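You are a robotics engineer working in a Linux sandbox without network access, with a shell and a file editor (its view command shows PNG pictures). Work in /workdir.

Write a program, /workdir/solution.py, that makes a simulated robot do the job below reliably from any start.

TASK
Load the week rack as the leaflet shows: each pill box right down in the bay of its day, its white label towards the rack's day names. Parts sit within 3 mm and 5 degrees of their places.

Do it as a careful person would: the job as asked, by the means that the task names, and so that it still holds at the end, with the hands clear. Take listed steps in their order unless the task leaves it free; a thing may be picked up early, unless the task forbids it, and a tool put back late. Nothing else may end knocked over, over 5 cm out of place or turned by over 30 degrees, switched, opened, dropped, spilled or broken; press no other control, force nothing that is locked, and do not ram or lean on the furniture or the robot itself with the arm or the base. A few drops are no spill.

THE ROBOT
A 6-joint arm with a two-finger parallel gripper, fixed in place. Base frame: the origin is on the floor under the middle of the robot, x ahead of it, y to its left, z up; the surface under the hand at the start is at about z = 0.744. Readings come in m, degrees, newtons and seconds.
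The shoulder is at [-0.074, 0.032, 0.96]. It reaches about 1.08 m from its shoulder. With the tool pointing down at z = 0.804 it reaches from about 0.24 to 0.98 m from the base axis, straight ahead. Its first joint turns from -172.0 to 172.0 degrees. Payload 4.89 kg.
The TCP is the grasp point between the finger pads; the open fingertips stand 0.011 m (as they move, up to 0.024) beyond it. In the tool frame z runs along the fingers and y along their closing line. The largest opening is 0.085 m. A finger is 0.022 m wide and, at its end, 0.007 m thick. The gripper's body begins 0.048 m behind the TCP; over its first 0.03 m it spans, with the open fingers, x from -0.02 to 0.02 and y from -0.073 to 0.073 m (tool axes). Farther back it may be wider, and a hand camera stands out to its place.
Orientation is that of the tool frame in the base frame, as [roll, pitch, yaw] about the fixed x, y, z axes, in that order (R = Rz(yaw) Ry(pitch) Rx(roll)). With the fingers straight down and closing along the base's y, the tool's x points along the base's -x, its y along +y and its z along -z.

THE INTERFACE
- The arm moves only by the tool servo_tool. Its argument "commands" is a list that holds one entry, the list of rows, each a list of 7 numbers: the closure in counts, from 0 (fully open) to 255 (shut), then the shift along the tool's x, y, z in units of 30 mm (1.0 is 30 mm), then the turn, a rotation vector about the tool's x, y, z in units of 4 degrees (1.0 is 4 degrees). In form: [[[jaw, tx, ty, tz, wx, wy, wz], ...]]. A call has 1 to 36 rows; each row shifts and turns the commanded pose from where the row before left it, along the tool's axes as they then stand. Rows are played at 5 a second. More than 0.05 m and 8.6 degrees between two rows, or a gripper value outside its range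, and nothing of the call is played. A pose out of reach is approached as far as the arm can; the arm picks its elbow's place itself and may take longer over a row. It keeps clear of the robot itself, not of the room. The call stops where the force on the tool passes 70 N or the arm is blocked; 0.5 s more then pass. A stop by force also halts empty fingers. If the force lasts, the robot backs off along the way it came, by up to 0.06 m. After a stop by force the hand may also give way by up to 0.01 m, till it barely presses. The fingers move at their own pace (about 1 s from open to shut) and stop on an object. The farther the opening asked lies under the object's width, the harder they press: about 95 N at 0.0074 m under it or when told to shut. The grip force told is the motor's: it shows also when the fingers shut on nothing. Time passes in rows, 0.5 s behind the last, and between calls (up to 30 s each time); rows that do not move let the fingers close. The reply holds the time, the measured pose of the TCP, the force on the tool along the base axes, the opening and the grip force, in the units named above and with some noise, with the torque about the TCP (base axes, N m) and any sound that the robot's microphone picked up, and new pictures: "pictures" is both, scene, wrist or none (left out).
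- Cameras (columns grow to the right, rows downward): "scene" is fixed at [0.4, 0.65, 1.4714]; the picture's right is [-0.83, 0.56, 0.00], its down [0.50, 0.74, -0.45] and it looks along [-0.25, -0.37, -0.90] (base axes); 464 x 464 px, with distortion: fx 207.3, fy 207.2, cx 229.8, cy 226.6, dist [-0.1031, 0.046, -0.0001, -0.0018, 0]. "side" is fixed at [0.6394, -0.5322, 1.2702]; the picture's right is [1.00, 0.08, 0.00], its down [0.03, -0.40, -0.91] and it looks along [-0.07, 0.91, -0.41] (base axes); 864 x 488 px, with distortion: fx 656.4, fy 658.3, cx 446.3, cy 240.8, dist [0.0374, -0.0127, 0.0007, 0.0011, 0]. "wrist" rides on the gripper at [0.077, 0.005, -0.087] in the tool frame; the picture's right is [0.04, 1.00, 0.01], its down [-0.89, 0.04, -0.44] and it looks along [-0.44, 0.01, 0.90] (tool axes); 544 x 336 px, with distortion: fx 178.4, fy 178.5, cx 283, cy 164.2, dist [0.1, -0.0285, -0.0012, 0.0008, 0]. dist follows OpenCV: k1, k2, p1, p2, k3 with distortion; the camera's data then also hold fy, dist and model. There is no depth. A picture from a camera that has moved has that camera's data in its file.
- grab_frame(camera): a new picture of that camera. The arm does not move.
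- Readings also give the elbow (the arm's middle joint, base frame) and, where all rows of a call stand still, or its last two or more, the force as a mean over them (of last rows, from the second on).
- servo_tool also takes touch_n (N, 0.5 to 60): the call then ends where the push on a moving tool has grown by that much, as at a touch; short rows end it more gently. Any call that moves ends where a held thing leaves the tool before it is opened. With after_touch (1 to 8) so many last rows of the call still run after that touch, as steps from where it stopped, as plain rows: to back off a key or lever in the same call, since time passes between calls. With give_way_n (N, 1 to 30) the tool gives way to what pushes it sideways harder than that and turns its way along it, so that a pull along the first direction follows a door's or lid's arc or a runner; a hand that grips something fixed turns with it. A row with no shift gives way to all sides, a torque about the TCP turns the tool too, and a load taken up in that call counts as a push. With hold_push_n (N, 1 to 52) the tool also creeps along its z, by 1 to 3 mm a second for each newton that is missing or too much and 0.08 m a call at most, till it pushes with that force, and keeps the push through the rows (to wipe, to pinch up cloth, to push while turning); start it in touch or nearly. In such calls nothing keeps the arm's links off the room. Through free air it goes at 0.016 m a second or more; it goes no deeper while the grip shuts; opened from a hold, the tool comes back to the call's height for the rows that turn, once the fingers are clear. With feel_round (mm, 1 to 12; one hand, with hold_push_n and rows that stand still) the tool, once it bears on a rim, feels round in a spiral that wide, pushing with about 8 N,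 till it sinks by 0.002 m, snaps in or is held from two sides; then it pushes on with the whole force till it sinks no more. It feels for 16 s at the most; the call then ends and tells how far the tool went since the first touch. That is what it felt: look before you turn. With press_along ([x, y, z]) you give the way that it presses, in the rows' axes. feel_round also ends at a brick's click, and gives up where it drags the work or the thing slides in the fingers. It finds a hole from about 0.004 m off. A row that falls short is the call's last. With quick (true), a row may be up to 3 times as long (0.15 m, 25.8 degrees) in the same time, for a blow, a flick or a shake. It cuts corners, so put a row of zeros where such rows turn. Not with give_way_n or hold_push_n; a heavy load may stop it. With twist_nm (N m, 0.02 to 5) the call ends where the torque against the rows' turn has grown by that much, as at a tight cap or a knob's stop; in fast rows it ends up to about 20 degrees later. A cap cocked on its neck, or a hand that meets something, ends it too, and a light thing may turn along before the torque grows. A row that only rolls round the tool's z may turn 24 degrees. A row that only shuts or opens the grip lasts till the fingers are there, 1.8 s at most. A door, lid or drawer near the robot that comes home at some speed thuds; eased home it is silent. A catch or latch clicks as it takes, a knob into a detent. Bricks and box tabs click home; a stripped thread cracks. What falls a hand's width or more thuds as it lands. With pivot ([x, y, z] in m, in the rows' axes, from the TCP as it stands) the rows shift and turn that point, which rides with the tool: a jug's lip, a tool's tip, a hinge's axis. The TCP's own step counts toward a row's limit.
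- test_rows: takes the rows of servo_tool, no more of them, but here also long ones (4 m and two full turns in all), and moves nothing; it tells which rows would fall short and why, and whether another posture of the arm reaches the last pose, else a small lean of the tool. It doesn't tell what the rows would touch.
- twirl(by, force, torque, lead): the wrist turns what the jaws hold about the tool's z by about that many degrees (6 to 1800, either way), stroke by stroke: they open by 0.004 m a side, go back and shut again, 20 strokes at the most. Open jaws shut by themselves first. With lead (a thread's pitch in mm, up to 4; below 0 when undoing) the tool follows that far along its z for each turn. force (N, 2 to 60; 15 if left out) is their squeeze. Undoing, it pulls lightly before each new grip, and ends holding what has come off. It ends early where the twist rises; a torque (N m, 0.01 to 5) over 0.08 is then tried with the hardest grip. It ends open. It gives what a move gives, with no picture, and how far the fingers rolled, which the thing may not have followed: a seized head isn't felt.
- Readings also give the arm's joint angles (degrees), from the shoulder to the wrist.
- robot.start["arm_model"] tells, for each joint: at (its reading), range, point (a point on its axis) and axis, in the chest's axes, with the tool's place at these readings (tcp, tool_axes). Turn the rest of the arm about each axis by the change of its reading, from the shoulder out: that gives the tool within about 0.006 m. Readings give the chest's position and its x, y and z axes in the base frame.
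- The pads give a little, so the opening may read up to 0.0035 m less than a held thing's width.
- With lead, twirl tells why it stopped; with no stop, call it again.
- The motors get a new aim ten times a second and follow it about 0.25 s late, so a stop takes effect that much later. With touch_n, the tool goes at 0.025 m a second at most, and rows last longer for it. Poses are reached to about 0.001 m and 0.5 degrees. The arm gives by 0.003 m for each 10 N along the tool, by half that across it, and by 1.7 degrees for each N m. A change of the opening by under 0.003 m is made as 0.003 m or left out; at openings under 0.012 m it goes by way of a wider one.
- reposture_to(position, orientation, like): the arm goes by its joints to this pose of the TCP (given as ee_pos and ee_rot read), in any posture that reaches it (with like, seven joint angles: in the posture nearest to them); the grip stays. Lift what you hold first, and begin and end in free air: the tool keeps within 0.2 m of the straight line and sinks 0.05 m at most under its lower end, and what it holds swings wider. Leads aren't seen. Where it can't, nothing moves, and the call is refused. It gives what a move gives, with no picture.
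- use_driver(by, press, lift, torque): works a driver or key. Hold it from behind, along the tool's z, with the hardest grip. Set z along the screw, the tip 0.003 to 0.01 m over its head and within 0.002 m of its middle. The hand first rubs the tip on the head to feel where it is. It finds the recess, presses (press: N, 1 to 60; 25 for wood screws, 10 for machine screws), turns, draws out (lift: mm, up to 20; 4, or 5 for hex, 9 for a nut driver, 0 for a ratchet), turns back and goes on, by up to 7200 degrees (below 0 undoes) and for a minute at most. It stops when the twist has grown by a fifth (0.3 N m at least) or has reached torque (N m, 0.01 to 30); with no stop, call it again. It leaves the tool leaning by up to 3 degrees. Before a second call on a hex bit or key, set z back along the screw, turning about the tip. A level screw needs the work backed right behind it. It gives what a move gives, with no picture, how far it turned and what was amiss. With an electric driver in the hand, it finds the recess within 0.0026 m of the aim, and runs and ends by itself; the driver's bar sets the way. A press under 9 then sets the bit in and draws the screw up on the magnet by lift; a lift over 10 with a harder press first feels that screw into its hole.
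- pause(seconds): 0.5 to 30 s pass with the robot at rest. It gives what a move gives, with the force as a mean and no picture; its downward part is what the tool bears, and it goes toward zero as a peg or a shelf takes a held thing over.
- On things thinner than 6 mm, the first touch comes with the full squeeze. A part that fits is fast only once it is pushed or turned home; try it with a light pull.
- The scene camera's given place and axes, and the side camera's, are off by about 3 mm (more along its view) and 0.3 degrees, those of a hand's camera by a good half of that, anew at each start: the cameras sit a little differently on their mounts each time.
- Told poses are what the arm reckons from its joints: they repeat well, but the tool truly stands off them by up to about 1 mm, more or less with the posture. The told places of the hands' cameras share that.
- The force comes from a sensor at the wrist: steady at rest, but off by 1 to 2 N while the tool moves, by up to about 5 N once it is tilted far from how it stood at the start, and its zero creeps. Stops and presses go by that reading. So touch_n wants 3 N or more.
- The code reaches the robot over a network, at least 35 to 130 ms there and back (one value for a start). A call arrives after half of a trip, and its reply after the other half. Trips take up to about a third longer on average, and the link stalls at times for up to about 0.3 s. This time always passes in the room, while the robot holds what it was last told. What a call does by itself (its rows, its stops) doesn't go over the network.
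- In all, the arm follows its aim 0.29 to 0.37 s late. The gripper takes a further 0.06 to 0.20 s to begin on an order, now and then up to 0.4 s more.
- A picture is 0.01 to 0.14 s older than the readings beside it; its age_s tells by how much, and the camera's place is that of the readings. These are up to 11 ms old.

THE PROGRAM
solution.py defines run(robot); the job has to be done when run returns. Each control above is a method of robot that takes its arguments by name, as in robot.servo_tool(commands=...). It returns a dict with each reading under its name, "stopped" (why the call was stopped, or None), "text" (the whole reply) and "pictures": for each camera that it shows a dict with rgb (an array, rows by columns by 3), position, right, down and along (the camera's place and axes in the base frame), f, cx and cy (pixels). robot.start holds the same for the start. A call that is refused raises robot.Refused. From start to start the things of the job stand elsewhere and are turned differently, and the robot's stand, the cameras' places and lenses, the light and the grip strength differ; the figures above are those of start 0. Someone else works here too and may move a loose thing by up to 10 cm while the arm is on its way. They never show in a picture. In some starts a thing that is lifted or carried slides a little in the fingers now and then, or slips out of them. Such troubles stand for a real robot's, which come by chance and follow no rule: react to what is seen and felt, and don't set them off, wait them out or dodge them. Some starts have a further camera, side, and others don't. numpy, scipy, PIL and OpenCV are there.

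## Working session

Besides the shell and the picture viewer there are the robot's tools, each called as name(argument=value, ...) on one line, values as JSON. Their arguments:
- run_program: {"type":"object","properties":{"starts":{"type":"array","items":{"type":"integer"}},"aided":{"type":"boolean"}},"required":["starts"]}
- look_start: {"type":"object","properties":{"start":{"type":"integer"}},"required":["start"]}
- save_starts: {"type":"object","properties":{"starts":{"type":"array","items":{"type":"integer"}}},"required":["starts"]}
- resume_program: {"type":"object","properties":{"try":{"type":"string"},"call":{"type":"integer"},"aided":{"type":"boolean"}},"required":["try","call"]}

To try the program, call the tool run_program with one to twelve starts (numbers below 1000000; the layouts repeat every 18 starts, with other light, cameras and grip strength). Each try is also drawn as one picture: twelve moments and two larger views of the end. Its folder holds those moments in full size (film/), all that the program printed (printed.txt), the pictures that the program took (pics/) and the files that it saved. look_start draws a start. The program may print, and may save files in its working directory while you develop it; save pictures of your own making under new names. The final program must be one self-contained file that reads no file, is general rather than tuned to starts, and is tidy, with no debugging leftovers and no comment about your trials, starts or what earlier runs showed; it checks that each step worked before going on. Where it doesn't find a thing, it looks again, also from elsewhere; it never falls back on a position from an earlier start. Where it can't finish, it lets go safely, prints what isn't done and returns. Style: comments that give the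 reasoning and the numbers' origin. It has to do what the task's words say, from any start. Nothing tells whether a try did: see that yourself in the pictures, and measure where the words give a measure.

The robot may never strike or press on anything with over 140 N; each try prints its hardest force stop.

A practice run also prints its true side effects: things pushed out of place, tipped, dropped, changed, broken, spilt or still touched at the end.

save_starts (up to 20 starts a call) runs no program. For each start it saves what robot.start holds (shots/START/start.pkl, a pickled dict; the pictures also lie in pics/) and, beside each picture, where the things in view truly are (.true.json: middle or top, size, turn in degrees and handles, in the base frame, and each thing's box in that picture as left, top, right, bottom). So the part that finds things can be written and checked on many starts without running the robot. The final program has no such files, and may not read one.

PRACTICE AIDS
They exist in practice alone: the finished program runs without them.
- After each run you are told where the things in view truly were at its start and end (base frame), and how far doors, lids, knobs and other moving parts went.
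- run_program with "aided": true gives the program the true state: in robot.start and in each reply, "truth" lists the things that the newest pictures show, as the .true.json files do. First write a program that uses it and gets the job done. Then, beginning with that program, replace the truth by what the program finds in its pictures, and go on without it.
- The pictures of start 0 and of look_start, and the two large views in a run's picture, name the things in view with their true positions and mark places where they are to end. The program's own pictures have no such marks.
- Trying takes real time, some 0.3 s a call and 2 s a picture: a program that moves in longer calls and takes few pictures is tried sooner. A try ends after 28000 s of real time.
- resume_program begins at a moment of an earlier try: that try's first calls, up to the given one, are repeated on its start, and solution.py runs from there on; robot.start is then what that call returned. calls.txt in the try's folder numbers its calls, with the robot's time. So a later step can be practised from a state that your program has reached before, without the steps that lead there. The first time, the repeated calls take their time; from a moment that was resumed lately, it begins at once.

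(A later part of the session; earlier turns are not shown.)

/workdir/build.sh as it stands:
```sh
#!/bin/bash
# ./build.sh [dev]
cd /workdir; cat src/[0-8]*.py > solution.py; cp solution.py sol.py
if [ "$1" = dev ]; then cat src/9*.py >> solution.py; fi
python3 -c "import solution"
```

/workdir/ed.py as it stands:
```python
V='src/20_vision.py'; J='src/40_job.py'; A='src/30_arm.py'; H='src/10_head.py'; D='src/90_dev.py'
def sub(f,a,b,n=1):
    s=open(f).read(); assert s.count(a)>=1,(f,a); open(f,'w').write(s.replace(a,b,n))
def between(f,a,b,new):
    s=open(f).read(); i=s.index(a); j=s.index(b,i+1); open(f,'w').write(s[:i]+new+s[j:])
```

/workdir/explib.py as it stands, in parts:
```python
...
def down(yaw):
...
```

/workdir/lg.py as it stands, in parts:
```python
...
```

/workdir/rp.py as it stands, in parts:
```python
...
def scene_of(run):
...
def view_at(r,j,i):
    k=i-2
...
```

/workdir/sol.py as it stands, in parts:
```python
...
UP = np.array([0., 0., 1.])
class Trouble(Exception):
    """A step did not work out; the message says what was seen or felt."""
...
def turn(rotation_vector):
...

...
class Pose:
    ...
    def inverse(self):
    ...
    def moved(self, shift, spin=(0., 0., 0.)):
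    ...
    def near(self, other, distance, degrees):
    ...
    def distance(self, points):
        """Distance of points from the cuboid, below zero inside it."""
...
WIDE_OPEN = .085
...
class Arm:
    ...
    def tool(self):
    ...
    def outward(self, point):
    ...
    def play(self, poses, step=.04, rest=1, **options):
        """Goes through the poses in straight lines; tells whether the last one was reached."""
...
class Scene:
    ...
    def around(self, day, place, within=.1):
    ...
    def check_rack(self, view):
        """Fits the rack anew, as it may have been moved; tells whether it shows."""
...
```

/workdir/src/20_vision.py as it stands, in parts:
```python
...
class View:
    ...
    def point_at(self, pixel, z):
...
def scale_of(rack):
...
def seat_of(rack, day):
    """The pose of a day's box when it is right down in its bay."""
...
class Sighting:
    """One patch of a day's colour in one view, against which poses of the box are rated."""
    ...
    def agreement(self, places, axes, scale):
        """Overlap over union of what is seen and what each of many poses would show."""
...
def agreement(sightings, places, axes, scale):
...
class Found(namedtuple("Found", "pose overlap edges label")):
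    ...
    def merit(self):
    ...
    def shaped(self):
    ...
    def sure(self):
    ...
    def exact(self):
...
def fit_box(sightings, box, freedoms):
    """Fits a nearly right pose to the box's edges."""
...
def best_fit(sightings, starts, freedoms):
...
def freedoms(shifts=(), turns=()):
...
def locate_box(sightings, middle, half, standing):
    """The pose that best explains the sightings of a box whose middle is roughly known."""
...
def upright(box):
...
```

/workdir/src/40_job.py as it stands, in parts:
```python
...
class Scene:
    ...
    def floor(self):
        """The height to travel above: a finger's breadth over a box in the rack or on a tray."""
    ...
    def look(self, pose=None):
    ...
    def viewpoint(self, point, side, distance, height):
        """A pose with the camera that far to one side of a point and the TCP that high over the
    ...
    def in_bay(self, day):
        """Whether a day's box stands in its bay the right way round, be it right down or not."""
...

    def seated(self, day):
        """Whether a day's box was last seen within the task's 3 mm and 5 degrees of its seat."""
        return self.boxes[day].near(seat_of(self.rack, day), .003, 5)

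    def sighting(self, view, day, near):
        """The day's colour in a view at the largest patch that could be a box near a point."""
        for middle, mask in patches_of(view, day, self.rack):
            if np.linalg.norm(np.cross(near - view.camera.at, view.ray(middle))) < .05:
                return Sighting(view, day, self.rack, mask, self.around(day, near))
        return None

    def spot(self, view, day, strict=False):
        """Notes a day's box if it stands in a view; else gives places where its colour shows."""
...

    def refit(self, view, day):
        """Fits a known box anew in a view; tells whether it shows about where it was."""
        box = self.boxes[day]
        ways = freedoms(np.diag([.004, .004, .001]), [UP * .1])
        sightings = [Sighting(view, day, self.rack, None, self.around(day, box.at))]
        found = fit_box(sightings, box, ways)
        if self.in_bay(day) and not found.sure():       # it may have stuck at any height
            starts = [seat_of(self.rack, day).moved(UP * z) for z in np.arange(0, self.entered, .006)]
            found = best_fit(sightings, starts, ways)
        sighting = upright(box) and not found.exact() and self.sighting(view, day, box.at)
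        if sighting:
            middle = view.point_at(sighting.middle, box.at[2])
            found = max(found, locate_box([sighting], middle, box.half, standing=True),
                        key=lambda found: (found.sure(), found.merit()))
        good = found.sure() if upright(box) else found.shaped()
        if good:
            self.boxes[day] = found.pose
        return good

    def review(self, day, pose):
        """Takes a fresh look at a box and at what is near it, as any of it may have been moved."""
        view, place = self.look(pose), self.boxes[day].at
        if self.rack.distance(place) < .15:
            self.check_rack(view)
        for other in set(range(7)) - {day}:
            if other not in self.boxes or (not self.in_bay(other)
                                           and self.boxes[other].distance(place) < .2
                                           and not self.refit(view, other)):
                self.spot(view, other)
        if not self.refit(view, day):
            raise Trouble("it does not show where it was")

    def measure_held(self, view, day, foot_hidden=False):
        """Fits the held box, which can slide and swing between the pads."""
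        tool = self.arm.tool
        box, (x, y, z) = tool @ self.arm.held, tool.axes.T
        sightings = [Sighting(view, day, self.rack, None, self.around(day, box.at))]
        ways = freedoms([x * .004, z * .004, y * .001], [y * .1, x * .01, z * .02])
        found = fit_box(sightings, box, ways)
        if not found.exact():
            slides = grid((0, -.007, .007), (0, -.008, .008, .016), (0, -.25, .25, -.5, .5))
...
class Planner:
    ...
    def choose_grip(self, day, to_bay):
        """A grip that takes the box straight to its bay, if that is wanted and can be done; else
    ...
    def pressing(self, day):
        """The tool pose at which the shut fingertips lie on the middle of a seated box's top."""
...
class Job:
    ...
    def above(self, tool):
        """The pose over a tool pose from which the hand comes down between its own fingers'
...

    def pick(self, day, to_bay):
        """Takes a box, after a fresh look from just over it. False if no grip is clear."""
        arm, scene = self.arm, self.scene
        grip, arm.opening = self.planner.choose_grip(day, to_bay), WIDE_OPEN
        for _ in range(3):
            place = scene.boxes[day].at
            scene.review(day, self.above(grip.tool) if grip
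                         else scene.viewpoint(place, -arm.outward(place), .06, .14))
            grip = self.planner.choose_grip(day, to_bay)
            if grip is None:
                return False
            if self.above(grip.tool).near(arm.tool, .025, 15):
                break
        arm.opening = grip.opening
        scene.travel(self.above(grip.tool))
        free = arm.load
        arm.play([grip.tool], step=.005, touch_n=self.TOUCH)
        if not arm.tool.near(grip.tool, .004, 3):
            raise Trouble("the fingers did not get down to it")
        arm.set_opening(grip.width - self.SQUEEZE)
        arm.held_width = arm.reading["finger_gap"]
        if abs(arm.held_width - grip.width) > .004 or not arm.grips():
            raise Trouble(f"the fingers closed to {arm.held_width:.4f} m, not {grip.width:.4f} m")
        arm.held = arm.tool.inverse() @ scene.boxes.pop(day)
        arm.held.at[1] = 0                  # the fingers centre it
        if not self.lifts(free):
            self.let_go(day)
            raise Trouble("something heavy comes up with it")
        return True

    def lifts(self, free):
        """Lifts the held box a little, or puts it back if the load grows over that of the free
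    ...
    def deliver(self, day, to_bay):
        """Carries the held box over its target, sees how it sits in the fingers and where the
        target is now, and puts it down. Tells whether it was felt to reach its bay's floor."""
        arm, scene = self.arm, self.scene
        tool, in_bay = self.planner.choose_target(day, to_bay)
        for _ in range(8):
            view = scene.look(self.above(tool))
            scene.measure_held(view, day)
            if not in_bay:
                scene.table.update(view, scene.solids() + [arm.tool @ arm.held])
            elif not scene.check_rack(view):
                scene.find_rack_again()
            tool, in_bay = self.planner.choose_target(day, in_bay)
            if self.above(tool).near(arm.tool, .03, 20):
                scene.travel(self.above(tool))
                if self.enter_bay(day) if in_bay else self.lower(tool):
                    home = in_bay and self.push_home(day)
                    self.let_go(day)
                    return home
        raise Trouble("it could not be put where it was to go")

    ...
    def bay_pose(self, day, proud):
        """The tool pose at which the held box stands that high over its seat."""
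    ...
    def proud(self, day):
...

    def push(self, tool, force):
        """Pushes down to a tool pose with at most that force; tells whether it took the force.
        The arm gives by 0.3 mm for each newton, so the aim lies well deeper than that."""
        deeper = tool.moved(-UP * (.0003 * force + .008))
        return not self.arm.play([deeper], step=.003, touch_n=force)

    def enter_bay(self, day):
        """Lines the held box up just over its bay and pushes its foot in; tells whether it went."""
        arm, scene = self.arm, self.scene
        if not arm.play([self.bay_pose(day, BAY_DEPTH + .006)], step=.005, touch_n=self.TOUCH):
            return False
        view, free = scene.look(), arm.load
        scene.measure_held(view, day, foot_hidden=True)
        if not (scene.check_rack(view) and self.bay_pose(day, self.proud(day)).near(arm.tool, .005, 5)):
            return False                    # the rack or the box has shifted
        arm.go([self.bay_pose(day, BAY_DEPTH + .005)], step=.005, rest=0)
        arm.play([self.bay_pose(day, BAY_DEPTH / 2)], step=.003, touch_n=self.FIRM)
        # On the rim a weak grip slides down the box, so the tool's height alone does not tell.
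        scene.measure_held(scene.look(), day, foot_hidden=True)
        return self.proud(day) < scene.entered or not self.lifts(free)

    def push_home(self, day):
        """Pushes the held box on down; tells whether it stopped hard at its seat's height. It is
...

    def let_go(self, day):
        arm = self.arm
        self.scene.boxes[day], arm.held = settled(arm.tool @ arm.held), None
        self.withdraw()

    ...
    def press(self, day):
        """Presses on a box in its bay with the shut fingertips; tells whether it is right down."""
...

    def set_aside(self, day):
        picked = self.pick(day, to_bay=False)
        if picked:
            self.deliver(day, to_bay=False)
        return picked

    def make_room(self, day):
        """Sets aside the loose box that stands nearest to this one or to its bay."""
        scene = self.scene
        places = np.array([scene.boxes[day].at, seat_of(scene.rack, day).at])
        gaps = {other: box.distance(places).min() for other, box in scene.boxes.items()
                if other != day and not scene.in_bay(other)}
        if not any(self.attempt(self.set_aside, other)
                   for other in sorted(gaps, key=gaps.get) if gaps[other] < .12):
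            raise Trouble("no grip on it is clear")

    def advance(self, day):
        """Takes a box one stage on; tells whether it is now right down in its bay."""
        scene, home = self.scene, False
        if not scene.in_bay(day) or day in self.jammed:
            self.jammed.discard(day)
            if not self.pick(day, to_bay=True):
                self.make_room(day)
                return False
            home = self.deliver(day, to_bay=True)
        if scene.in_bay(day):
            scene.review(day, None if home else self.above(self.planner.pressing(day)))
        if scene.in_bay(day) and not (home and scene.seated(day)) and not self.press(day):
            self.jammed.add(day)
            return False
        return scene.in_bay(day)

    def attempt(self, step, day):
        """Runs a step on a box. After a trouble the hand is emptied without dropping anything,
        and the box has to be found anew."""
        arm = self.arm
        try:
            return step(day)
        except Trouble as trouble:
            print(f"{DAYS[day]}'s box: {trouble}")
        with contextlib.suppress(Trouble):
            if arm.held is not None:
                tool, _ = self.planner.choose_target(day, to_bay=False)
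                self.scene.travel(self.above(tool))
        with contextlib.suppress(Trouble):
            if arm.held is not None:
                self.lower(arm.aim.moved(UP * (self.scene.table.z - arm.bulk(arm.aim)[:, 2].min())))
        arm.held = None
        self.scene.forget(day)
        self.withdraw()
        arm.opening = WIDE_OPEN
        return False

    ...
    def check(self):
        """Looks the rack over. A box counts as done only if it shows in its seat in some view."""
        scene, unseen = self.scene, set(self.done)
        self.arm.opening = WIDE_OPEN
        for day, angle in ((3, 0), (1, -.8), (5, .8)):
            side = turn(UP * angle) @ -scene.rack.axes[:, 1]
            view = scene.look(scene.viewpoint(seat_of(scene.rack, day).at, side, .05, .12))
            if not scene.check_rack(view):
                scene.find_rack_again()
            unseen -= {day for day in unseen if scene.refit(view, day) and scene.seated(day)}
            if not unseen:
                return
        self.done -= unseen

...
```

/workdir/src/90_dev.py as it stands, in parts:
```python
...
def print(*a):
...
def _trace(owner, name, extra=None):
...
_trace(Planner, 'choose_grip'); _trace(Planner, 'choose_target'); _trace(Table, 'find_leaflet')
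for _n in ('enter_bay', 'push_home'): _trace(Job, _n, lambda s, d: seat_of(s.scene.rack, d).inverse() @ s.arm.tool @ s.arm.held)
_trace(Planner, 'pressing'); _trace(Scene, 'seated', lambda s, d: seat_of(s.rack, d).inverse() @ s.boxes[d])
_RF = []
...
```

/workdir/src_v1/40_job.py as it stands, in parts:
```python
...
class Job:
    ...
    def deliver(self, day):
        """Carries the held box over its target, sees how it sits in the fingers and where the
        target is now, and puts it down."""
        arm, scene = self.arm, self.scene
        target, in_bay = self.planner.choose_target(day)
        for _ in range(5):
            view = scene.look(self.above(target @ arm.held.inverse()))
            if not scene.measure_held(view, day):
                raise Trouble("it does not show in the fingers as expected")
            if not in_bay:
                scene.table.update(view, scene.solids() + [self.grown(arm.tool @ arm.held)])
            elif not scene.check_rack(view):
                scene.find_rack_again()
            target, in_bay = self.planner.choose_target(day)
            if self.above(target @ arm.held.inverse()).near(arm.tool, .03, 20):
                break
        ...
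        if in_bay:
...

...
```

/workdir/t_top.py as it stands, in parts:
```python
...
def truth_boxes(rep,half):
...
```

```bash
cd /workdir && cat rp.py t_reg.py; ls runs | tail -14; ls runs/013_*24*/ ; df -h . | tail -1
```

```text
"""replay helpers: rebuild the scene's calibration from a logged run (with that run's own code)"""
import sol, numpy as np, pickle, os, types
from sol import *
from lg import load
class Replay:
    class Refused(Exception): pass
    def __init__(s, run): s.start, s.L = load(run); s.i=0
    def __getattr__(s,n):
        def f(**k):
            m,_,r=s.L[s.i]; assert m==n,(s.i,m,n); s.i+=1; return r
        return f
def scene_of(run):
    r=Replay(run); c=f'runs/{run}/calib.pkl'
    if not os.path.exists(c):
        m=types.ModuleType('old'); exec(open(f'runs/{run}/solution.py').read().split('# ---- development')[0],m.__dict__)
        s=m.Job(r).scene; s.survey(); P=lambda p:(p.at,p.axes,p.half); t=dict(s.table.__dict__); t['leaflet']=[P(x) for x in t['leaflet']]; del t['points']
        pickle.dump((P(s.rack),s.mount,s.palette.white,s.palette.colours,t,{d:P(b) for d,b in s.boxes.items()}),open(c,'wb'))
    rack,mount,white,colours,t,boxes=pickle.load(open(c,'rb'))
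    j=Job(r); s=j.scene; s.rack=Pose(*rack); s.mount=mount; s.palette=Palette(white,colours)
    s.table=Table.__new__(Table); s.table.__dict__.update(t); s.table.leaflet=[Pose(*x) for x in t['leaflet']]; s.table.points=map_points(t['z'])
    s.boxes={d:Pose(*b) for d,b in boxes.items()}
    return r,j
def view_at(r,j,i):
    k=i-2
    while r.L[k][0]=='grab_frame': k-=1
    j.arm.reading=r.L[k][2]; j.arm.aim=j.arm.tool; r.i=i-1
    return j.scene.look()
def classes_rgb(v,p):
    cols=np.vstack([RAINBOW,[[.45,.35,.3],[.1,.3,.3],[1,1,1],[0,0,0]]])
    return np.uint8(np.einsum('kij,kc->ijc',v.classes,cols).clip(0,1)*255)
"""fit from the truth, right way and turned by 180 degrees, for the box nearest the hand in each close picture"""
from rp import *
from t_top import truth_boxes
import sys,glob
from multiprocessing import Pool
def work(run):
    try: r,j=scene_of(run)
    except Exception as e: return []
    s=j.scene; out=[]
    for i,(n,k,rep) in enumerate(r.L,1):
        if n!='grab_frame' or i>260: continue
        tb=truth_boxes(rep,s.box_half); k=r.L[i-2][2]
        if not tb or 'ee_pos' not in k: continue
        d=min(tb,key=lambda d:np.linalg.norm(tb[d].at-k['ee_pos'])); b=tb[d]
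        if np.linalg.norm(b.at-k['ee_pos'])>.085: continue
        v=view_at(r,j,i); sg=[Sighting(v,d,s.rack,None,[s.rack]+[x for e,x in tb.items() if e!=d and x.distance(b.at)<.1])]
        ways=freedoms(np.diag([.004,.004,.001]),[UP*.1])
        f,g=fit_box(sg,b,ways),fit_box(sg,b.moved(0,UP*np.pi),ways)
        out.append((run,i,d,k['finger_force']>3,f[1:],g[1:],f.sure(),g.sure(),np.linalg.norm(f.pose.at-b.at)))
    return out
if __name__=='__main__':
    runs=[r[5:] for r in sorted(sum((glob.glob(f'runs/{a}_*') for a in sys.argv[1:]),[]))]
    R=sum(Pool(2).map(work,runs,1),[])
    F=np.array([x[4] for x in R]); G=np.array([x[5] for x in R])
    print(len(R),'not sure',sum(not x[6] for x in R),'turned sure',sum(x[7] for x in R),'turned better',(G[:,:2].sum(1)>F[:,:2].sum(1)).sum(),'mean',F.mean(0).round(3),'p1',np.percentile(F,1,0).round(2),'err',np.percentile([x[8] for x in R],[50,99]).round(4))
    for x in [x for x in R if not x[6] or x[7]][:30]: print(x[0],x[1],x[2],'held' if x[3] else '',np.round(x[4],2),np.round(x[5],2))
012_start33
012_start7
013_start19
013_start24
013_start25
013_start29
013_start30
013_start31
013_start32
013_start34
013_start35
013_start36
013_start37
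013_start40
calib.pkl
calls.txt
dev.txt
film
film.png
log.pkl
pics
printed.txt
solution.py
/dev/vda        252G  4.2G   77G   6% /
```

```bash
cd /workdir && sed -n 268,296p src/40_job.py; cat t_plan.py
```

```text
            if other not in self.boxes or (not self.in_bay(other)
                                           and self.boxes[other].distance(place) < .2
                                           and not self.refit(view, other)):
                self.spot(view, other)
        if not self.refit(view, day):
            raise Trouble("it does not show where it was")

    def measure_held(self, view, day, foot_hidden=False):
        """Fits the held box, which can slide and swing between the pads."""
        tool = self.arm.tool
        box, (x, y, z) = tool @ self.arm.held, tool.axes.T
        sightings = [Sighting(view, day, self.rack, None, self.around(day, box.at))]
        ways = freedoms([x * .004, z * .004, y * .001], [y * .1, x * .01, z * .02])
        found = fit_box(sightings, box, ways)
        if not found.exact():
            slides = grid((0, -.007, .007), (0, -.008, .008, .016), (0, -.25, .25, -.5, .5))
            starts = [box.moved(x * dx + z * dz, y * swing) for dx, dz, swing in slides]
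            found = best_fit(sightings, starts, ways)
        if foot_hidden:
            # Such a fit drifts along the line of sight, so a plain slide up or down is preferred.
            starts = [box.moved(UP * dz) for dz in (0, .005, .01)]
            slid = best_fit(sightings, starts, freedoms([UP * .002]))
            if slid.shaped() and slid.merit() > found.merit() - .15:
                found = slid
        if not found.shaped():
            raise Trouble("it does not show in the fingers as expected")
        self.arm.held = tool.inverse() @ found.pose


from rp import *
import sys,time
from multiprocessing import Pool
def chain(j,day):
    sc,pl,arm=j.scene,j.planner,j.arm; out=[]
    for k in range(6):
        g=pl.choose_grip(day,True)
        if g is None:
            near=[o for o,b in sc.boxes.items() if o!=day and not sc.in_bay(o) and b.distance(sc.boxes[day].at)<.12]
            if near: sc.boxes.pop(min(near,key=lambda o:sc.boxes[o].distance(sc.boxes[day].at))); out.append('room'); continue
            return out+['NONE']
        arm.held=g.tool.inverse()@sc.boxes.pop(day); arm.held_width=g.width
        arm.reading=dict(arm.reading,ee_pos=g.tool.at,ee_rot=Rotation.from_matrix(g.tool.axes).as_euler('xyz',True))
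        tool,bay=pl.choose_target(day,True); sc.boxes[day]=tool@arm.held; arm.held=None
        out.append(f'{g.width*1000:.0f}/{np.degrees(lean_of(g.tool)):.0f}>{np.degrees(lean_of(tool)):.0f}')
        if bay: return out
    return out+['LOOP']
def work(run):
    r,j=scene_of(run); sc=j.scene; B=dict(sc.boxes); rng=np.random.default_rng(1); res=[]; bare0=sc.table.bare.copy(); eye=sc.overview(j.arm.outward(sc.rack.at)).outer([.077,0,-.087])
    while len(res)<N:
        day=int(rng.choice(list(B))); sc.boxes={d:(seat_of(sc.rack,d) if d<day else b) for d,b in B.items() if d!=day}
        way=[(0,1,0),(0,-1,0),(0,1,0),(0,-1,0),(1,0,0),(-1,0,0),(0,2,0),(0,0,0)][rng.integers(8)]
        t=rng.choice([0,0,rng.random(),1]); p=B[day].at*(1-t)+t*seat_of(sc.rack,day).at+rng.normal(size=3)*.045; p[2]=sc.table.z
        b=Pose(p,turn(UP*rng.uniform(0,6.3))@turn(np.array(way)*np.pi/2),sc.box_half); b=b.moved(UP*b.extent(UP))
        if sc.table.ground(p[None])[0]>sc.table.z: b=b.moved(UP*.005)
        pts=b.outer(SKIN[0])
        if min(s.distance(pts).min() for s in sc.solids()+sc.table.leaflet)<0 or sc.table.inside(p)<.02: continue
        if FAR and np.linalg.norm((p-j.arm.base)[:2])<.96 and min(s.distance(pts).min() for s in [sc.rack]+sc.table.leaflet)>.015: continue
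        sc.table.bare=bare0.copy()
        for q in B.values():
            if q.at[2]-q.half[2]-sc.table.z<.002 and bare0[q.distance(sc.table.points)<.06].mean()>.5: sc.table.bare|=q.hides(eye,sc.table.points)|(q.distance(sc.table.points)<.008)
        sc.boxes[day]=b; info=f'{run} d{day} {way} r={np.linalg.norm((p-j.arm.base)[:2]):.2f} rack={sc.rack.distance(pts).min():.3f} leaf={min([s.distance(pts).min() for s in sc.table.leaflet]+[9]):.3f} tray={b.at[2]-b.extent(UP)-sc.table.z:.3f}'
        res.append((chain(j,day),info))
    return res
import os; FAR=os.environ.get('FAR')
N=int(sys.argv[1])
if __name__=='__main__':
    R=sum(Pool(2).map(work,sys.argv[2:]),[])
    import collections; print(collections.Counter(len(c) if c[-1] not in('NONE','LOOP') else c[-1] for c,_ in R))
    for c,i in R:
        if c[-1] in('NONE','LOOP'): print(c,i)
```

```bash
cd /workdir && cat > t_final.py <<'E'
"""agreement at the seat pose: seated boxes (final views) against empty bays (views during the job)"""
from rp import *
from t_top import truth_boxes
import sys,glob
from multiprocessing import Pool
def work(run):
    try: r,j=scene_of(run)
    except Exception as e: return []
    s=j.scene; out=[]
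    idx=[i for i,(n,k,rep) in enumerate(r.L,1) if n=='grab_frame']
    for i in idx[4:8]+idx[-2:]:
        rep=r.L[i-1][2]; tb=truth_boxes(rep,s.box_half)
        v=view_at(r,j,i); s.boxes=dict(tb); s.check_rack(v)
        for d in range(7):
            seat=seat_of(s.rack,d); there=d in tb and tb[d].near(seat,.004,6)
            sg=[Sighting(v,d,s.rack,None,s.around(d,seat.at))]
            a=agreement(sg,np.array([seat.at]*2),np.array([seat.axes,turn(UP*np.pi)@seat.axes]),scale_of(s.rack))
            out.append((run,i,d,there,*a))
    return out
if __name__=='__main__':
    runs=[r[5:] for r in sorted(sum((glob.glob(f'runs/{a}_*') for a in sys.argv[1:]),[]))]
    R=sum(Pool(2).map(work,runs,1),[])
    T=[x for x in R if x[3]]; F=[x for x in R if not x[3]]
    print(len(T),np.percentile([x[4] for x in T],[0,1,5,50]).round(2),'diff',np.percentile([x[4]-x[5] for x in T],[0,1,5,50]).round(2))
    print(len(F),np.percentile([x[4] for x in F],[50,95,99,100]).round(2))
    for x in sorted(T,key=lambda x:x[4])[:8]: print(x)
    for x in sorted(T,key=lambda x:x[4]-x[5])[:5]: print(x)
    for x in sorted(F,key=lambda x:-x[4])[:5]: print(x)
E
OMP_NUM_THREADS=1 python3 t_final.py 012 013
```

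```text
331 [0.   0.   0.12 0.89] diff [-0.03  0.    0.    0.61]
677 [0.   0.08 0.16 0.84]
('012_start18', 204, 0, np.True_, np.float64(0.0), np.float64(0.0))
('012_start22', 188, 0, np.True_, np.float64(0.0), np.float64(0.0))
('012_start22', 188, 1, np.True_, np.float64(0.0), np.float64(0.0))
('012_start22', 188, 2, np.True_, np.float64(0.0), np.float64(0.0))
('012_start26', 171, 0, np.True_, np.float64(0.0), np.float64(0.0))
('012_start27', 142, 0, np.True_, np.float64(0.0), np.float64(0.0))
('012_start27', 142, 1, np.True_, np.float64(0.0), np.float64(0.0))
('012_start7', 163, 0, np.True_, np.float64(0.0), np.float64(0.0))
('013_start35', 403, 0, np.True_, np.float64(0.25857423624697246), np.float64(0.2841619357712317))
('012_start18', 204, 1, np.True_, np.float64(1.2022857958694709e-08), np.float64(0.002487328731431659))
('012_start18', 204, 0, np.True_, np.float64(0.0), np.float64(0.0))
('012_start22', 188, 0, np.True_, np.float64(0.0), np.float64(0.0))
('012_start22', 188, 1, np.True_, np.float64(0.0), np.float64(0.0))
('012_start19', 287, 3, False, np.float64(0.8377893488160844), np.float64(0.2069267198378647))
('013_start32', 177, 0, False, np.float64(0.8112040520537431), np.float64(0.29736426523260373))
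('013_start32', 175, 0, False, np.float64(0.7467459476664846), np.float64(0.4236653231863335))
('012_start21', 21, 0, np.False_, np.float64(0.3084709444164975), np.float64(0.31132254244498964))
('012_start23', 21, 0, np.False_, np.float64(0.2010573513816112), np.float64(0.19872481546212792))
```

```bash
cd /workdir && cp -r src src_bak13 && cat > e1.py <<'E'
from ed import *
between(J,'    def seated(self, day):','    def sighting(self','''    def shows_seated(self, view, day):
        """Whether a day's colour and labels show in a view where those of its seated box would."""
        seat = seat_of(self.rack, day)
        sighting = Sighting(view, day, self.rack, None, self.around(day, seat.at))
        return sighting.agreement(seat.at[None], seat.axes[None], scale_of(self.rack))[0] > .5

''')
between(J,'    def refit(self, view, day):','    def measure_held(','''    def refit(self, view, day):
        """Fits a known box anew in a view; tells whether it shows about where it was."""
        box = self.boxes[day]
        ways = freedoms(np.diag([.004, .004, .001]), [UP * .1])
        sightings = [Sighting(view, day, self.rack, None, self.around(day, box.at))]
        found = fit_box(sightings, box, ways)
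        if self.in_bay(day):
            if not found.sure():            # it may have stuck at any height
                seat, heights = seat_of(self.rack, day), np.arange(0, self.entered, .006)
                found = best_fit(sightings, [seat.moved(UP * z) for z in heights], ways)
        elif upright(box) and not found.exact():
            sighting = self.sighting(view, day, box.at)
            if sighting:
                middle = view.point_at(sighting.middle, box.at[2])
                found = max(found, locate_box([sighting], middle, box.half, standing=True),
                            key=lambda found: (found.sure(), found.merit()))
        good = found.sure() if upright(box) else found.shaped()
        if good:
            self.boxes[day] = found.pose
        return good

    def review(self, day, pose):
        """Takes a fresh look at a box and at what is near it, as any of it may have been moved.
        Gloss can wash a box out from one side, so other sides are tried too."""
        place = self.boxes[day].at
        sides = [turn(UP * angle) @ -self.arm.outward(place) for angle in (1, -1)]
        for pose in [pose, *(self.viewpoint(place, side, .11, .14) for side in sides)]:
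            view = self.look(pose)
            if self.rack.distance(place) < .15:
                self.check_rack(view)
            for other in set(range(7)) - {day}:
                if other not in self.boxes or (not self.in_bay(other)
                                               and self.boxes[other].distance(place) < .2
                                               and not self.refit(view, other)):
                    self.spot(view, other)
            if self.refit(view, day):
                return
        raise Trouble("it does not show where it was")

''')
between(J,'    def pick(self, day, to_bay):','        arm.opening = grip.opening','''    def approach(self, day, to_bay):
        """Chooses a grip by a fresh look from just over the box; None if no grip is clear."""
        arm, scene = self.arm, self.scene
        grip, arm.opening = self.planner.choose_grip(day, to_bay), WIDE_OPEN
        for _ in range(3):
            place = scene.boxes[day].at
            scene.review(day, self.above(grip.tool) if grip
                         else scene.viewpoint(place, -arm.outward(place), .06, .14))
            grip = self.planner.choose_grip(day, to_bay)
            if grip is None or self.above(grip.tool).near(arm.tool, .025, 15):
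                break
        return grip

    def pick(self, day, grip):
        arm, scene = self.arm, self.scene
''')
sub(J,'''target is now, and puts it down. Tells whether it was felt to reach its bay's floor."""''','''target is now, and puts it down."""''')
sub(J,'''                    home = in_bay and self.push_home(day)
                    self.let_go(day)
                    return home
''','''                    self.let_go(day)
                    return
''')
between(J,'        return self.proud(day) < scene.entered or not self.lifts(free)','    def let_go(','''        # A box that lifts the rack is in, too; it is not drawn back, which would drag the rack.
        entered = self.proud(day) < scene.entered or not self.lifts(free)
        if entered:
            self.push(self.bay_pose(day, 0), self.FIRM)
        return entered

''')
sub(J,"Lines the held box up just over its bay and pushes its foot in; tells whether it went.","Lines the held box up just over its bay and pushes it in; tells whether it went.")
between(J,'    def push(self, tool, force):','    def enter_bay','''    def push(self, tool, force):
        """Pushes down to a tool pose with at most that force. The arm gives by 0.3 mm for each
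        newton, so the aim lies well deeper than that."""
        self.arm.play([tool.moved(-UP * (.0003 * force + .008))], step=.003, touch_n=force)

''')
between(J,'    def set_aside(self, day):','    def make_room','''    def set_aside(self, day):
        grip = self.approach(day, to_bay=False)
        if grip:
            self.pick(day, grip)
            self.deliver(day, to_bay=False)
        return bool(grip)

''')
between(J,'    def advance(self, day):','    def attempt(','''    def loose(self, day):
        return day in self.jammed or not self.scene.in_bay(day)

    def advance(self, day):
        """Takes a box one stage on; tells whether it is now right down in its bay. Each look may
        show that it stands otherwise than was thought, so that is asked anew after each."""
        grip = self.loose(day) and self.approach(day, to_bay=True)
        if self.loose(day):
            if not grip:
                self.make_room(day)
                return False
            self.jammed.discard(day)
            self.pick(day, grip)
            self.deliver(day, to_bay=True)
        if not self.loose(day):
            self.scene.review(day, self.above(self.planner.pressing(day)))
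        if not self.loose(day) and not self.press(day):
            self.jammed.add(day)
        return not self.loose(day)

''')
sub(J,"if scene.refit(view, day) and scene.seated(day)}","if scene.shows_seated(view, day)}")
sub(D,"for _n in ('enter_bay', 'push_home')","for _n in ('enter_bay',)")
sub(D,"_trace(Scene, 'seated', lambda s, d: seat_of(s.rack, d).inverse() @ s.boxes[d])","_trace(Scene, 'shows_seated'); _trace(Job, 'press')")
E
python3 e1.py && ./build.sh dev && sed -n '/^class Job/,$p' src/40_job.py | head -150; tail -40 runs/013_start19/dev.txt | cut -c1-200
```

```text
class Job:
    TOUCH = 5.          # newtons: well over the moving sensor's 2 N, and harmless to the parts
    FIRM = 20.          # for a box that sits tight in its bay
    HARDEST = 55.       # over the 49 N that push fits are said to need at most
    SQUEEZE = .0055     # asked under the box's width, for a grip of up to about 50 N
    STAGES = 10         # for each box; one that has fallen over needs up to four

    def __init__(self, robot):
        self.arm = Arm(robot)
        self.scene = Scene(self.arm)
        self.planner = Planner(self.scene)
        self.done = set()
        self.jammed = set()                 # would not be pressed down, so are to be put in anew

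    def above(self, tool):
        """The pose over a tool pose from which the hand comes down between its own fingers'
        planes, with all that it holds over the travelling height."""
        closing = tool.axes[:, 1]
        up = UP - closing * closing[2]
        rise = self.scene.floor() + .003 - self.arm.bulk(tool)[:, 2].min()
        return tool.moved(up / up[2] * max(rise, .02))

    def approach(self, day, to_bay):
        """Chooses a grip by a fresh look from just over the box; None if no grip is clear."""
        arm, scene = self.arm, self.scene
        grip, arm.opening = self.planner.choose_grip(day, to_bay), WIDE_OPEN
        for _ in range(3):
            place = scene.boxes[day].at
            scene.review(day, self.above(grip.tool) if grip
                         else scene.viewpoint(place, -arm.outward(place), .06, .14))
            grip = self.planner.choose_grip(day, to_bay)
            if grip is None or self.above(grip.tool).near(arm.tool, .025, 15):
                break
        return grip

    def pick(self, day, grip):
        arm, scene = self.arm, self.scene
        arm.opening = grip.opening
        scene.travel(self.above(grip.tool))
        free = arm.load
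        arm.play([grip.tool], step=.005, touch_n=self.TOUCH)
        if not arm.tool.near(grip.tool, .004, 3):
            raise Trouble("the fingers did not get down to it")
        arm.set_opening(grip.width - self.SQUEEZE)
        arm.held_width = arm.reading["finger_gap"]
        if abs(arm.held_width - grip.width) > .004 or not arm.grips():
            raise Trouble(f"the fingers closed to {arm.held_width:.4f} m, not {grip.width:.4f} m")
        arm.held = arm.tool.inverse() @ scene.boxes.pop(day)
        arm.held.at[1] = 0                  # the fingers centre it
        if not self.lifts(free):
            self.let_go(day)
            raise Trouble("something heavy comes up with it")
        return True

    def lifts(self, free):
        """Lifts the held box a little, or puts it back if the load grows over that of the free
        hand: a box weighs under 1 N, and one end of the rack about 4 N."""
        arm, start = self.arm, self.arm.tool
        arm.go([start.moved(UP * .02)], step=.007, rest=2)
        light = arm.load - free < 2.7
        if not light:
            arm.go([start], step=.005)
        return light

    def deliver(self, day, to_bay):
        """Carries the held box over its target, sees how it sits in the fingers and where the
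        target is now, and puts it down."""
        arm, scene = self.arm, self.scene
        tool, in_bay = self.planner.choose_target(day, to_bay)
        for _ in range(8):
            view = scene.look(self.above(tool))
            scene.measure_held(view, day)
            if not in_bay:
                scene.table.update(view, scene.solids() + [arm.tool @ arm.held])
            elif not scene.check_rack(view):
                scene.find_rack_again()
            tool, in_bay = self.planner.choose_target(day, in_bay)
            if self.above(tool).near(arm.tool, .03, 20):
                scene.travel(self.above(tool))
                if self.enter_bay(day) if in_bay else self.lower(tool):
                    self.let_go(day)
                    return
        raise Trouble("it could not be put where it was to go")

    def lower(self, tool):
        """Lowers the held box till it bears; tells whether that is about at the table's height."""
        self.arm.play([tool.moved(-UP * .01)], step=.004, touch_n=self.TOUCH)
        return self.arm.tool.at[2] - tool.at[2] < .008

    def bay_pose(self, day, proud):
        """The tool pose at which the held box stands that high over its seat."""
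        return seat_of(self.scene.rack, day).moved(UP * proud) @ self.arm.held.inverse()

    def proud(self, day):
        return self.arm.tool.at[2] - self.bay_pose(day, 0).at[2]

    def push(self, tool, force):
        """Pushes down to a tool pose with at most that force. The arm gives by 0.3 mm for each
        newton, so the aim lies well deeper than that."""
        self.arm.play([tool.moved(-UP * (.0003 * force + .008))], step=.003, touch_n=force)

    def enter_bay(self, day):
        """Lines the held box up just over its bay and pushes it in; tells whether it went."""
        arm, scene = self.arm, self.scene
        if not arm.play([self.bay_pose(day, BAY_DEPTH + .006)], step=.005, touch_n=self.TOUCH):
            return False
        view, free = scene.look(), arm.load
        scene.measure_held(view, day, foot_hidden=True)
        if not (scene.check_rack(view) and self.bay_pose(day, self.proud(day)).near(arm.tool, .005, 5)):
            return False                    # the rack or the box has shifted
        arm.go([self.bay_pose(day, BAY_DEPTH + .005)], step=.005, rest=0)
        arm.play([self.bay_pose(day, BAY_DEPTH / 2)], step=.003, touch_n=self.FIRM)
        # On the rim a weak grip slides down the box, so the tool's height alone does not tell.
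        scene.measure_held(scene.look(), day, foot_hidden=True)
        # A box that lifts the rack is in, too; it is not drawn back, which would drag the rack.
        entered = self.proud(day) < scene.entered or not self.lifts(free)
        if entered:
            self.push(self.bay_pose(day, 0), self.FIRM)
        return entered

    def let_go(self, day):
        arm = self.arm
        self.scene.boxes[day], arm.held = settled(arm.tool @ arm.held), None
        self.withdraw()

    def withdraw(self):
        arm = self.arm
        arm.set_opening(min(arm.reading["finger_gap"] + LET_GO, WIDE_OPEN))
        arm.go([self.above(arm.aim)], step=.015)

    def press(self, day):
        """Presses on a box in its bay with the shut fingertips; tells whether it is right down."""
        arm, tool = self.arm, self.planner.pressing(day)
        self.scene.travel(self.above(tool).moved(UP * (fingertip(0) - fingertip(WIDE_OPEN))))
        arm.set_opening(0.)
        for force in (self.FIRM, self.HARDEST):
            self.push(tool, force)
            proud = arm.tool.at[2] - tool.at[2]
            if proud < .0015:
                break
        arm.go([self.above(arm.aim)], step=.015)
        arm.set_opening(WIDE_OPEN)
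        if proud < -.003:
            raise Trouble("it is not felt in its bay")
        self.scene.boxes[day] = seat_of(self.scene.rack, day).moved(UP * proud * (proud > .003))
        return proud < .003

    def set_aside(self, day):
        grip = self.approach(day, to_bay=False)
        if grip:
[241] refit 3 -> True (1, Found(<562.8 446.4 786.4|0.0 0.0 117.7> ov0.87 ed0.75 lb1.00))
[241] seated 3 -> False <0.0 -2.7 2.3|0.0 0.0 -0.0>
[241] refit 4 -> True (1, Found(<546.8 472.7 783.7|0.0 0.0 117.7> ov0.87 ed0.82 lb0.75))
[241] seated 4 -> True <0.1 -0.8 -0.4|0.0 0.0 -0.1>
[241] refit 5 -> True (1, Found(<533.2 500.3 784.6|0.0 0.0 117.9> ov0.93 ed0.84 lb0.85))
[241] seated 5 -> True <0.5 -1.7 0.5|0.0 0.0 0.1>
[241] refit 6 -> True (1, Found(<518.7 525.9 785.4|-0.0 0.0 117.6> ov0.95 ed0.89 lb0.90))
[241] seated 6 -> True <-0.7 -0.8 1.3|-0.0 0.0 -0.2>
[243] check_rack -> True (1, (<571.8 450.8 761.9|0.0 0.0 117.8>, 0.9018, []))
[243] refit 3 -> True (1, Found(<563.2 445.4 787.1|0.0 0.0 116.8> ov0.87 ed0.82 lb0.90))
[243] seated 3 -> False <-0.7 -2.9 3.0|0.0 0.0 -1.0>
[246] check_rack -> True (1, (<571.5 451.5 762.2|0.0 0.0 117.8>, 0.8475, []))
[246] refit 3 -> True (1, Found(<562.0 447.6 786.9|0.0 0.0 119.2> ov0.91 ed0.89 lb1.00))
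[246] seated 3 -> False <1.0 -2.7 2.6|0.0 0.0 1.4>
[246] pressing 3 -> <560.0 445.4 837.6|180.0 0.0 70.2> 
[248] check_rack -> True (1, (<571.5 451.5 761.7|0.0 0.0 117.7>, 0.8400, []))
[248] refit 3 -> True (1, Found(<562.5 447.7 787.5|0.0 0.0 119.3> ov0.82 ed0.90 lb1.00))
[248] pressing 3 -> <560.0 445.4 837.2|-180.0 0.0 70.3> 
[251] STOP {'touch_n': 20.0} stopped in row 15: touch [0.5606, 0.4453, 0.8393] [0.5, 0.0, 1.6] 0.0 52.8 []
[252] STOP {'touch_n': 55.0} stopped in row 10: touch [0.5597, 0.4454, 0.8383] [-1.4, -2.6, 4.3] 0.0 52.6 []
[257] check_rack -> True (1, (<571.7 451.1 761.7|0.0 0.0 117.8>, 0.8217, []))
[257] refit 0 -> True (1, Found(<603.4 365.0 785.0|0.0 0.0 117.3> ov0.96 ed0.94 lb1.00))
[257] seated 0 -> True <0.6 -0.9 1.2|0.0 0.0 -0.5>
[257] refit 1 -> True (1, Found(<589.8 392.5 786.8|0.0 0.0 118.2> ov0.90 ed0.85 lb1.00))
[257] seated 1 -> False <0.7 -1.7 3.0|0.0 0.0 0.4>
[257] refit 2 -> True (13, Found(<575.2 419.0 785.8|-0.0 -0.0 118.4> ov0.92 ed0.62 lb0.70))
[257] seated 2 -> True <0.4 -1.1 2.0|-0.0 -0.0 0.6>
[257] refit 3 -> True (1, Found(<561.4 445.9 785.1|0.0 0.0 117.8> ov0.86 ed0.82 lb1.00))
[257] seated 3 -> True <0.2 -1.4 1.3|0.0 0.0 -0.0>
[257] refit 4 -> True (1, Found(<546.6 472.6 783.3|0.0 0.0 117.7> ov0.86 ed0.85 lb0.80))
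[257] seated 4 -> True <0.2 -0.7 -0.5|0.0 0.0 -0.1>
[257] refit 5 -> True (1, Found(<533.3 500.1 784.9|0.0 0.0 117.7> ov0.93 ed0.89 lb0.95))
[257] seated 5 -> True <0.2 -1.8 1.1|0.0 0.0 -0.1>
[257] refit 6 -> True (1, Found(<518.5 526.0 785.1|-0.0 0.0 117.5> ov0.96 ed0.86 lb0.90))
[257] seated 6 -> True <-0.5 -0.8 1.2|-0.0 0.0 -0.2>
[259] check_rack -> True (1, (<571.6 450.8 761.9|0.0 0.0 117.8>, 0.9286, []))
[259] refit 1 -> True (1, Found(<589.9 391.2 786.0|0.0 0.0 117.2> ov0.89 ed0.90 lb0.85))
[259] seated 1 -> True <-0.3 -1.4 2.0|0.0 0.0 -0.6>
[260] PRINT All seven boxes are right down in their bays.
[260] cpu 21
```

```bash
cd /workdir && python3 - <<'E'
from ed import *
sub(J,'''            raise Trouble("something heavy comes up with it")
        return True
''','''            raise Trouble("something heavy comes up with it")
''')
E
./build.sh dev
```

```text
(no output)
```

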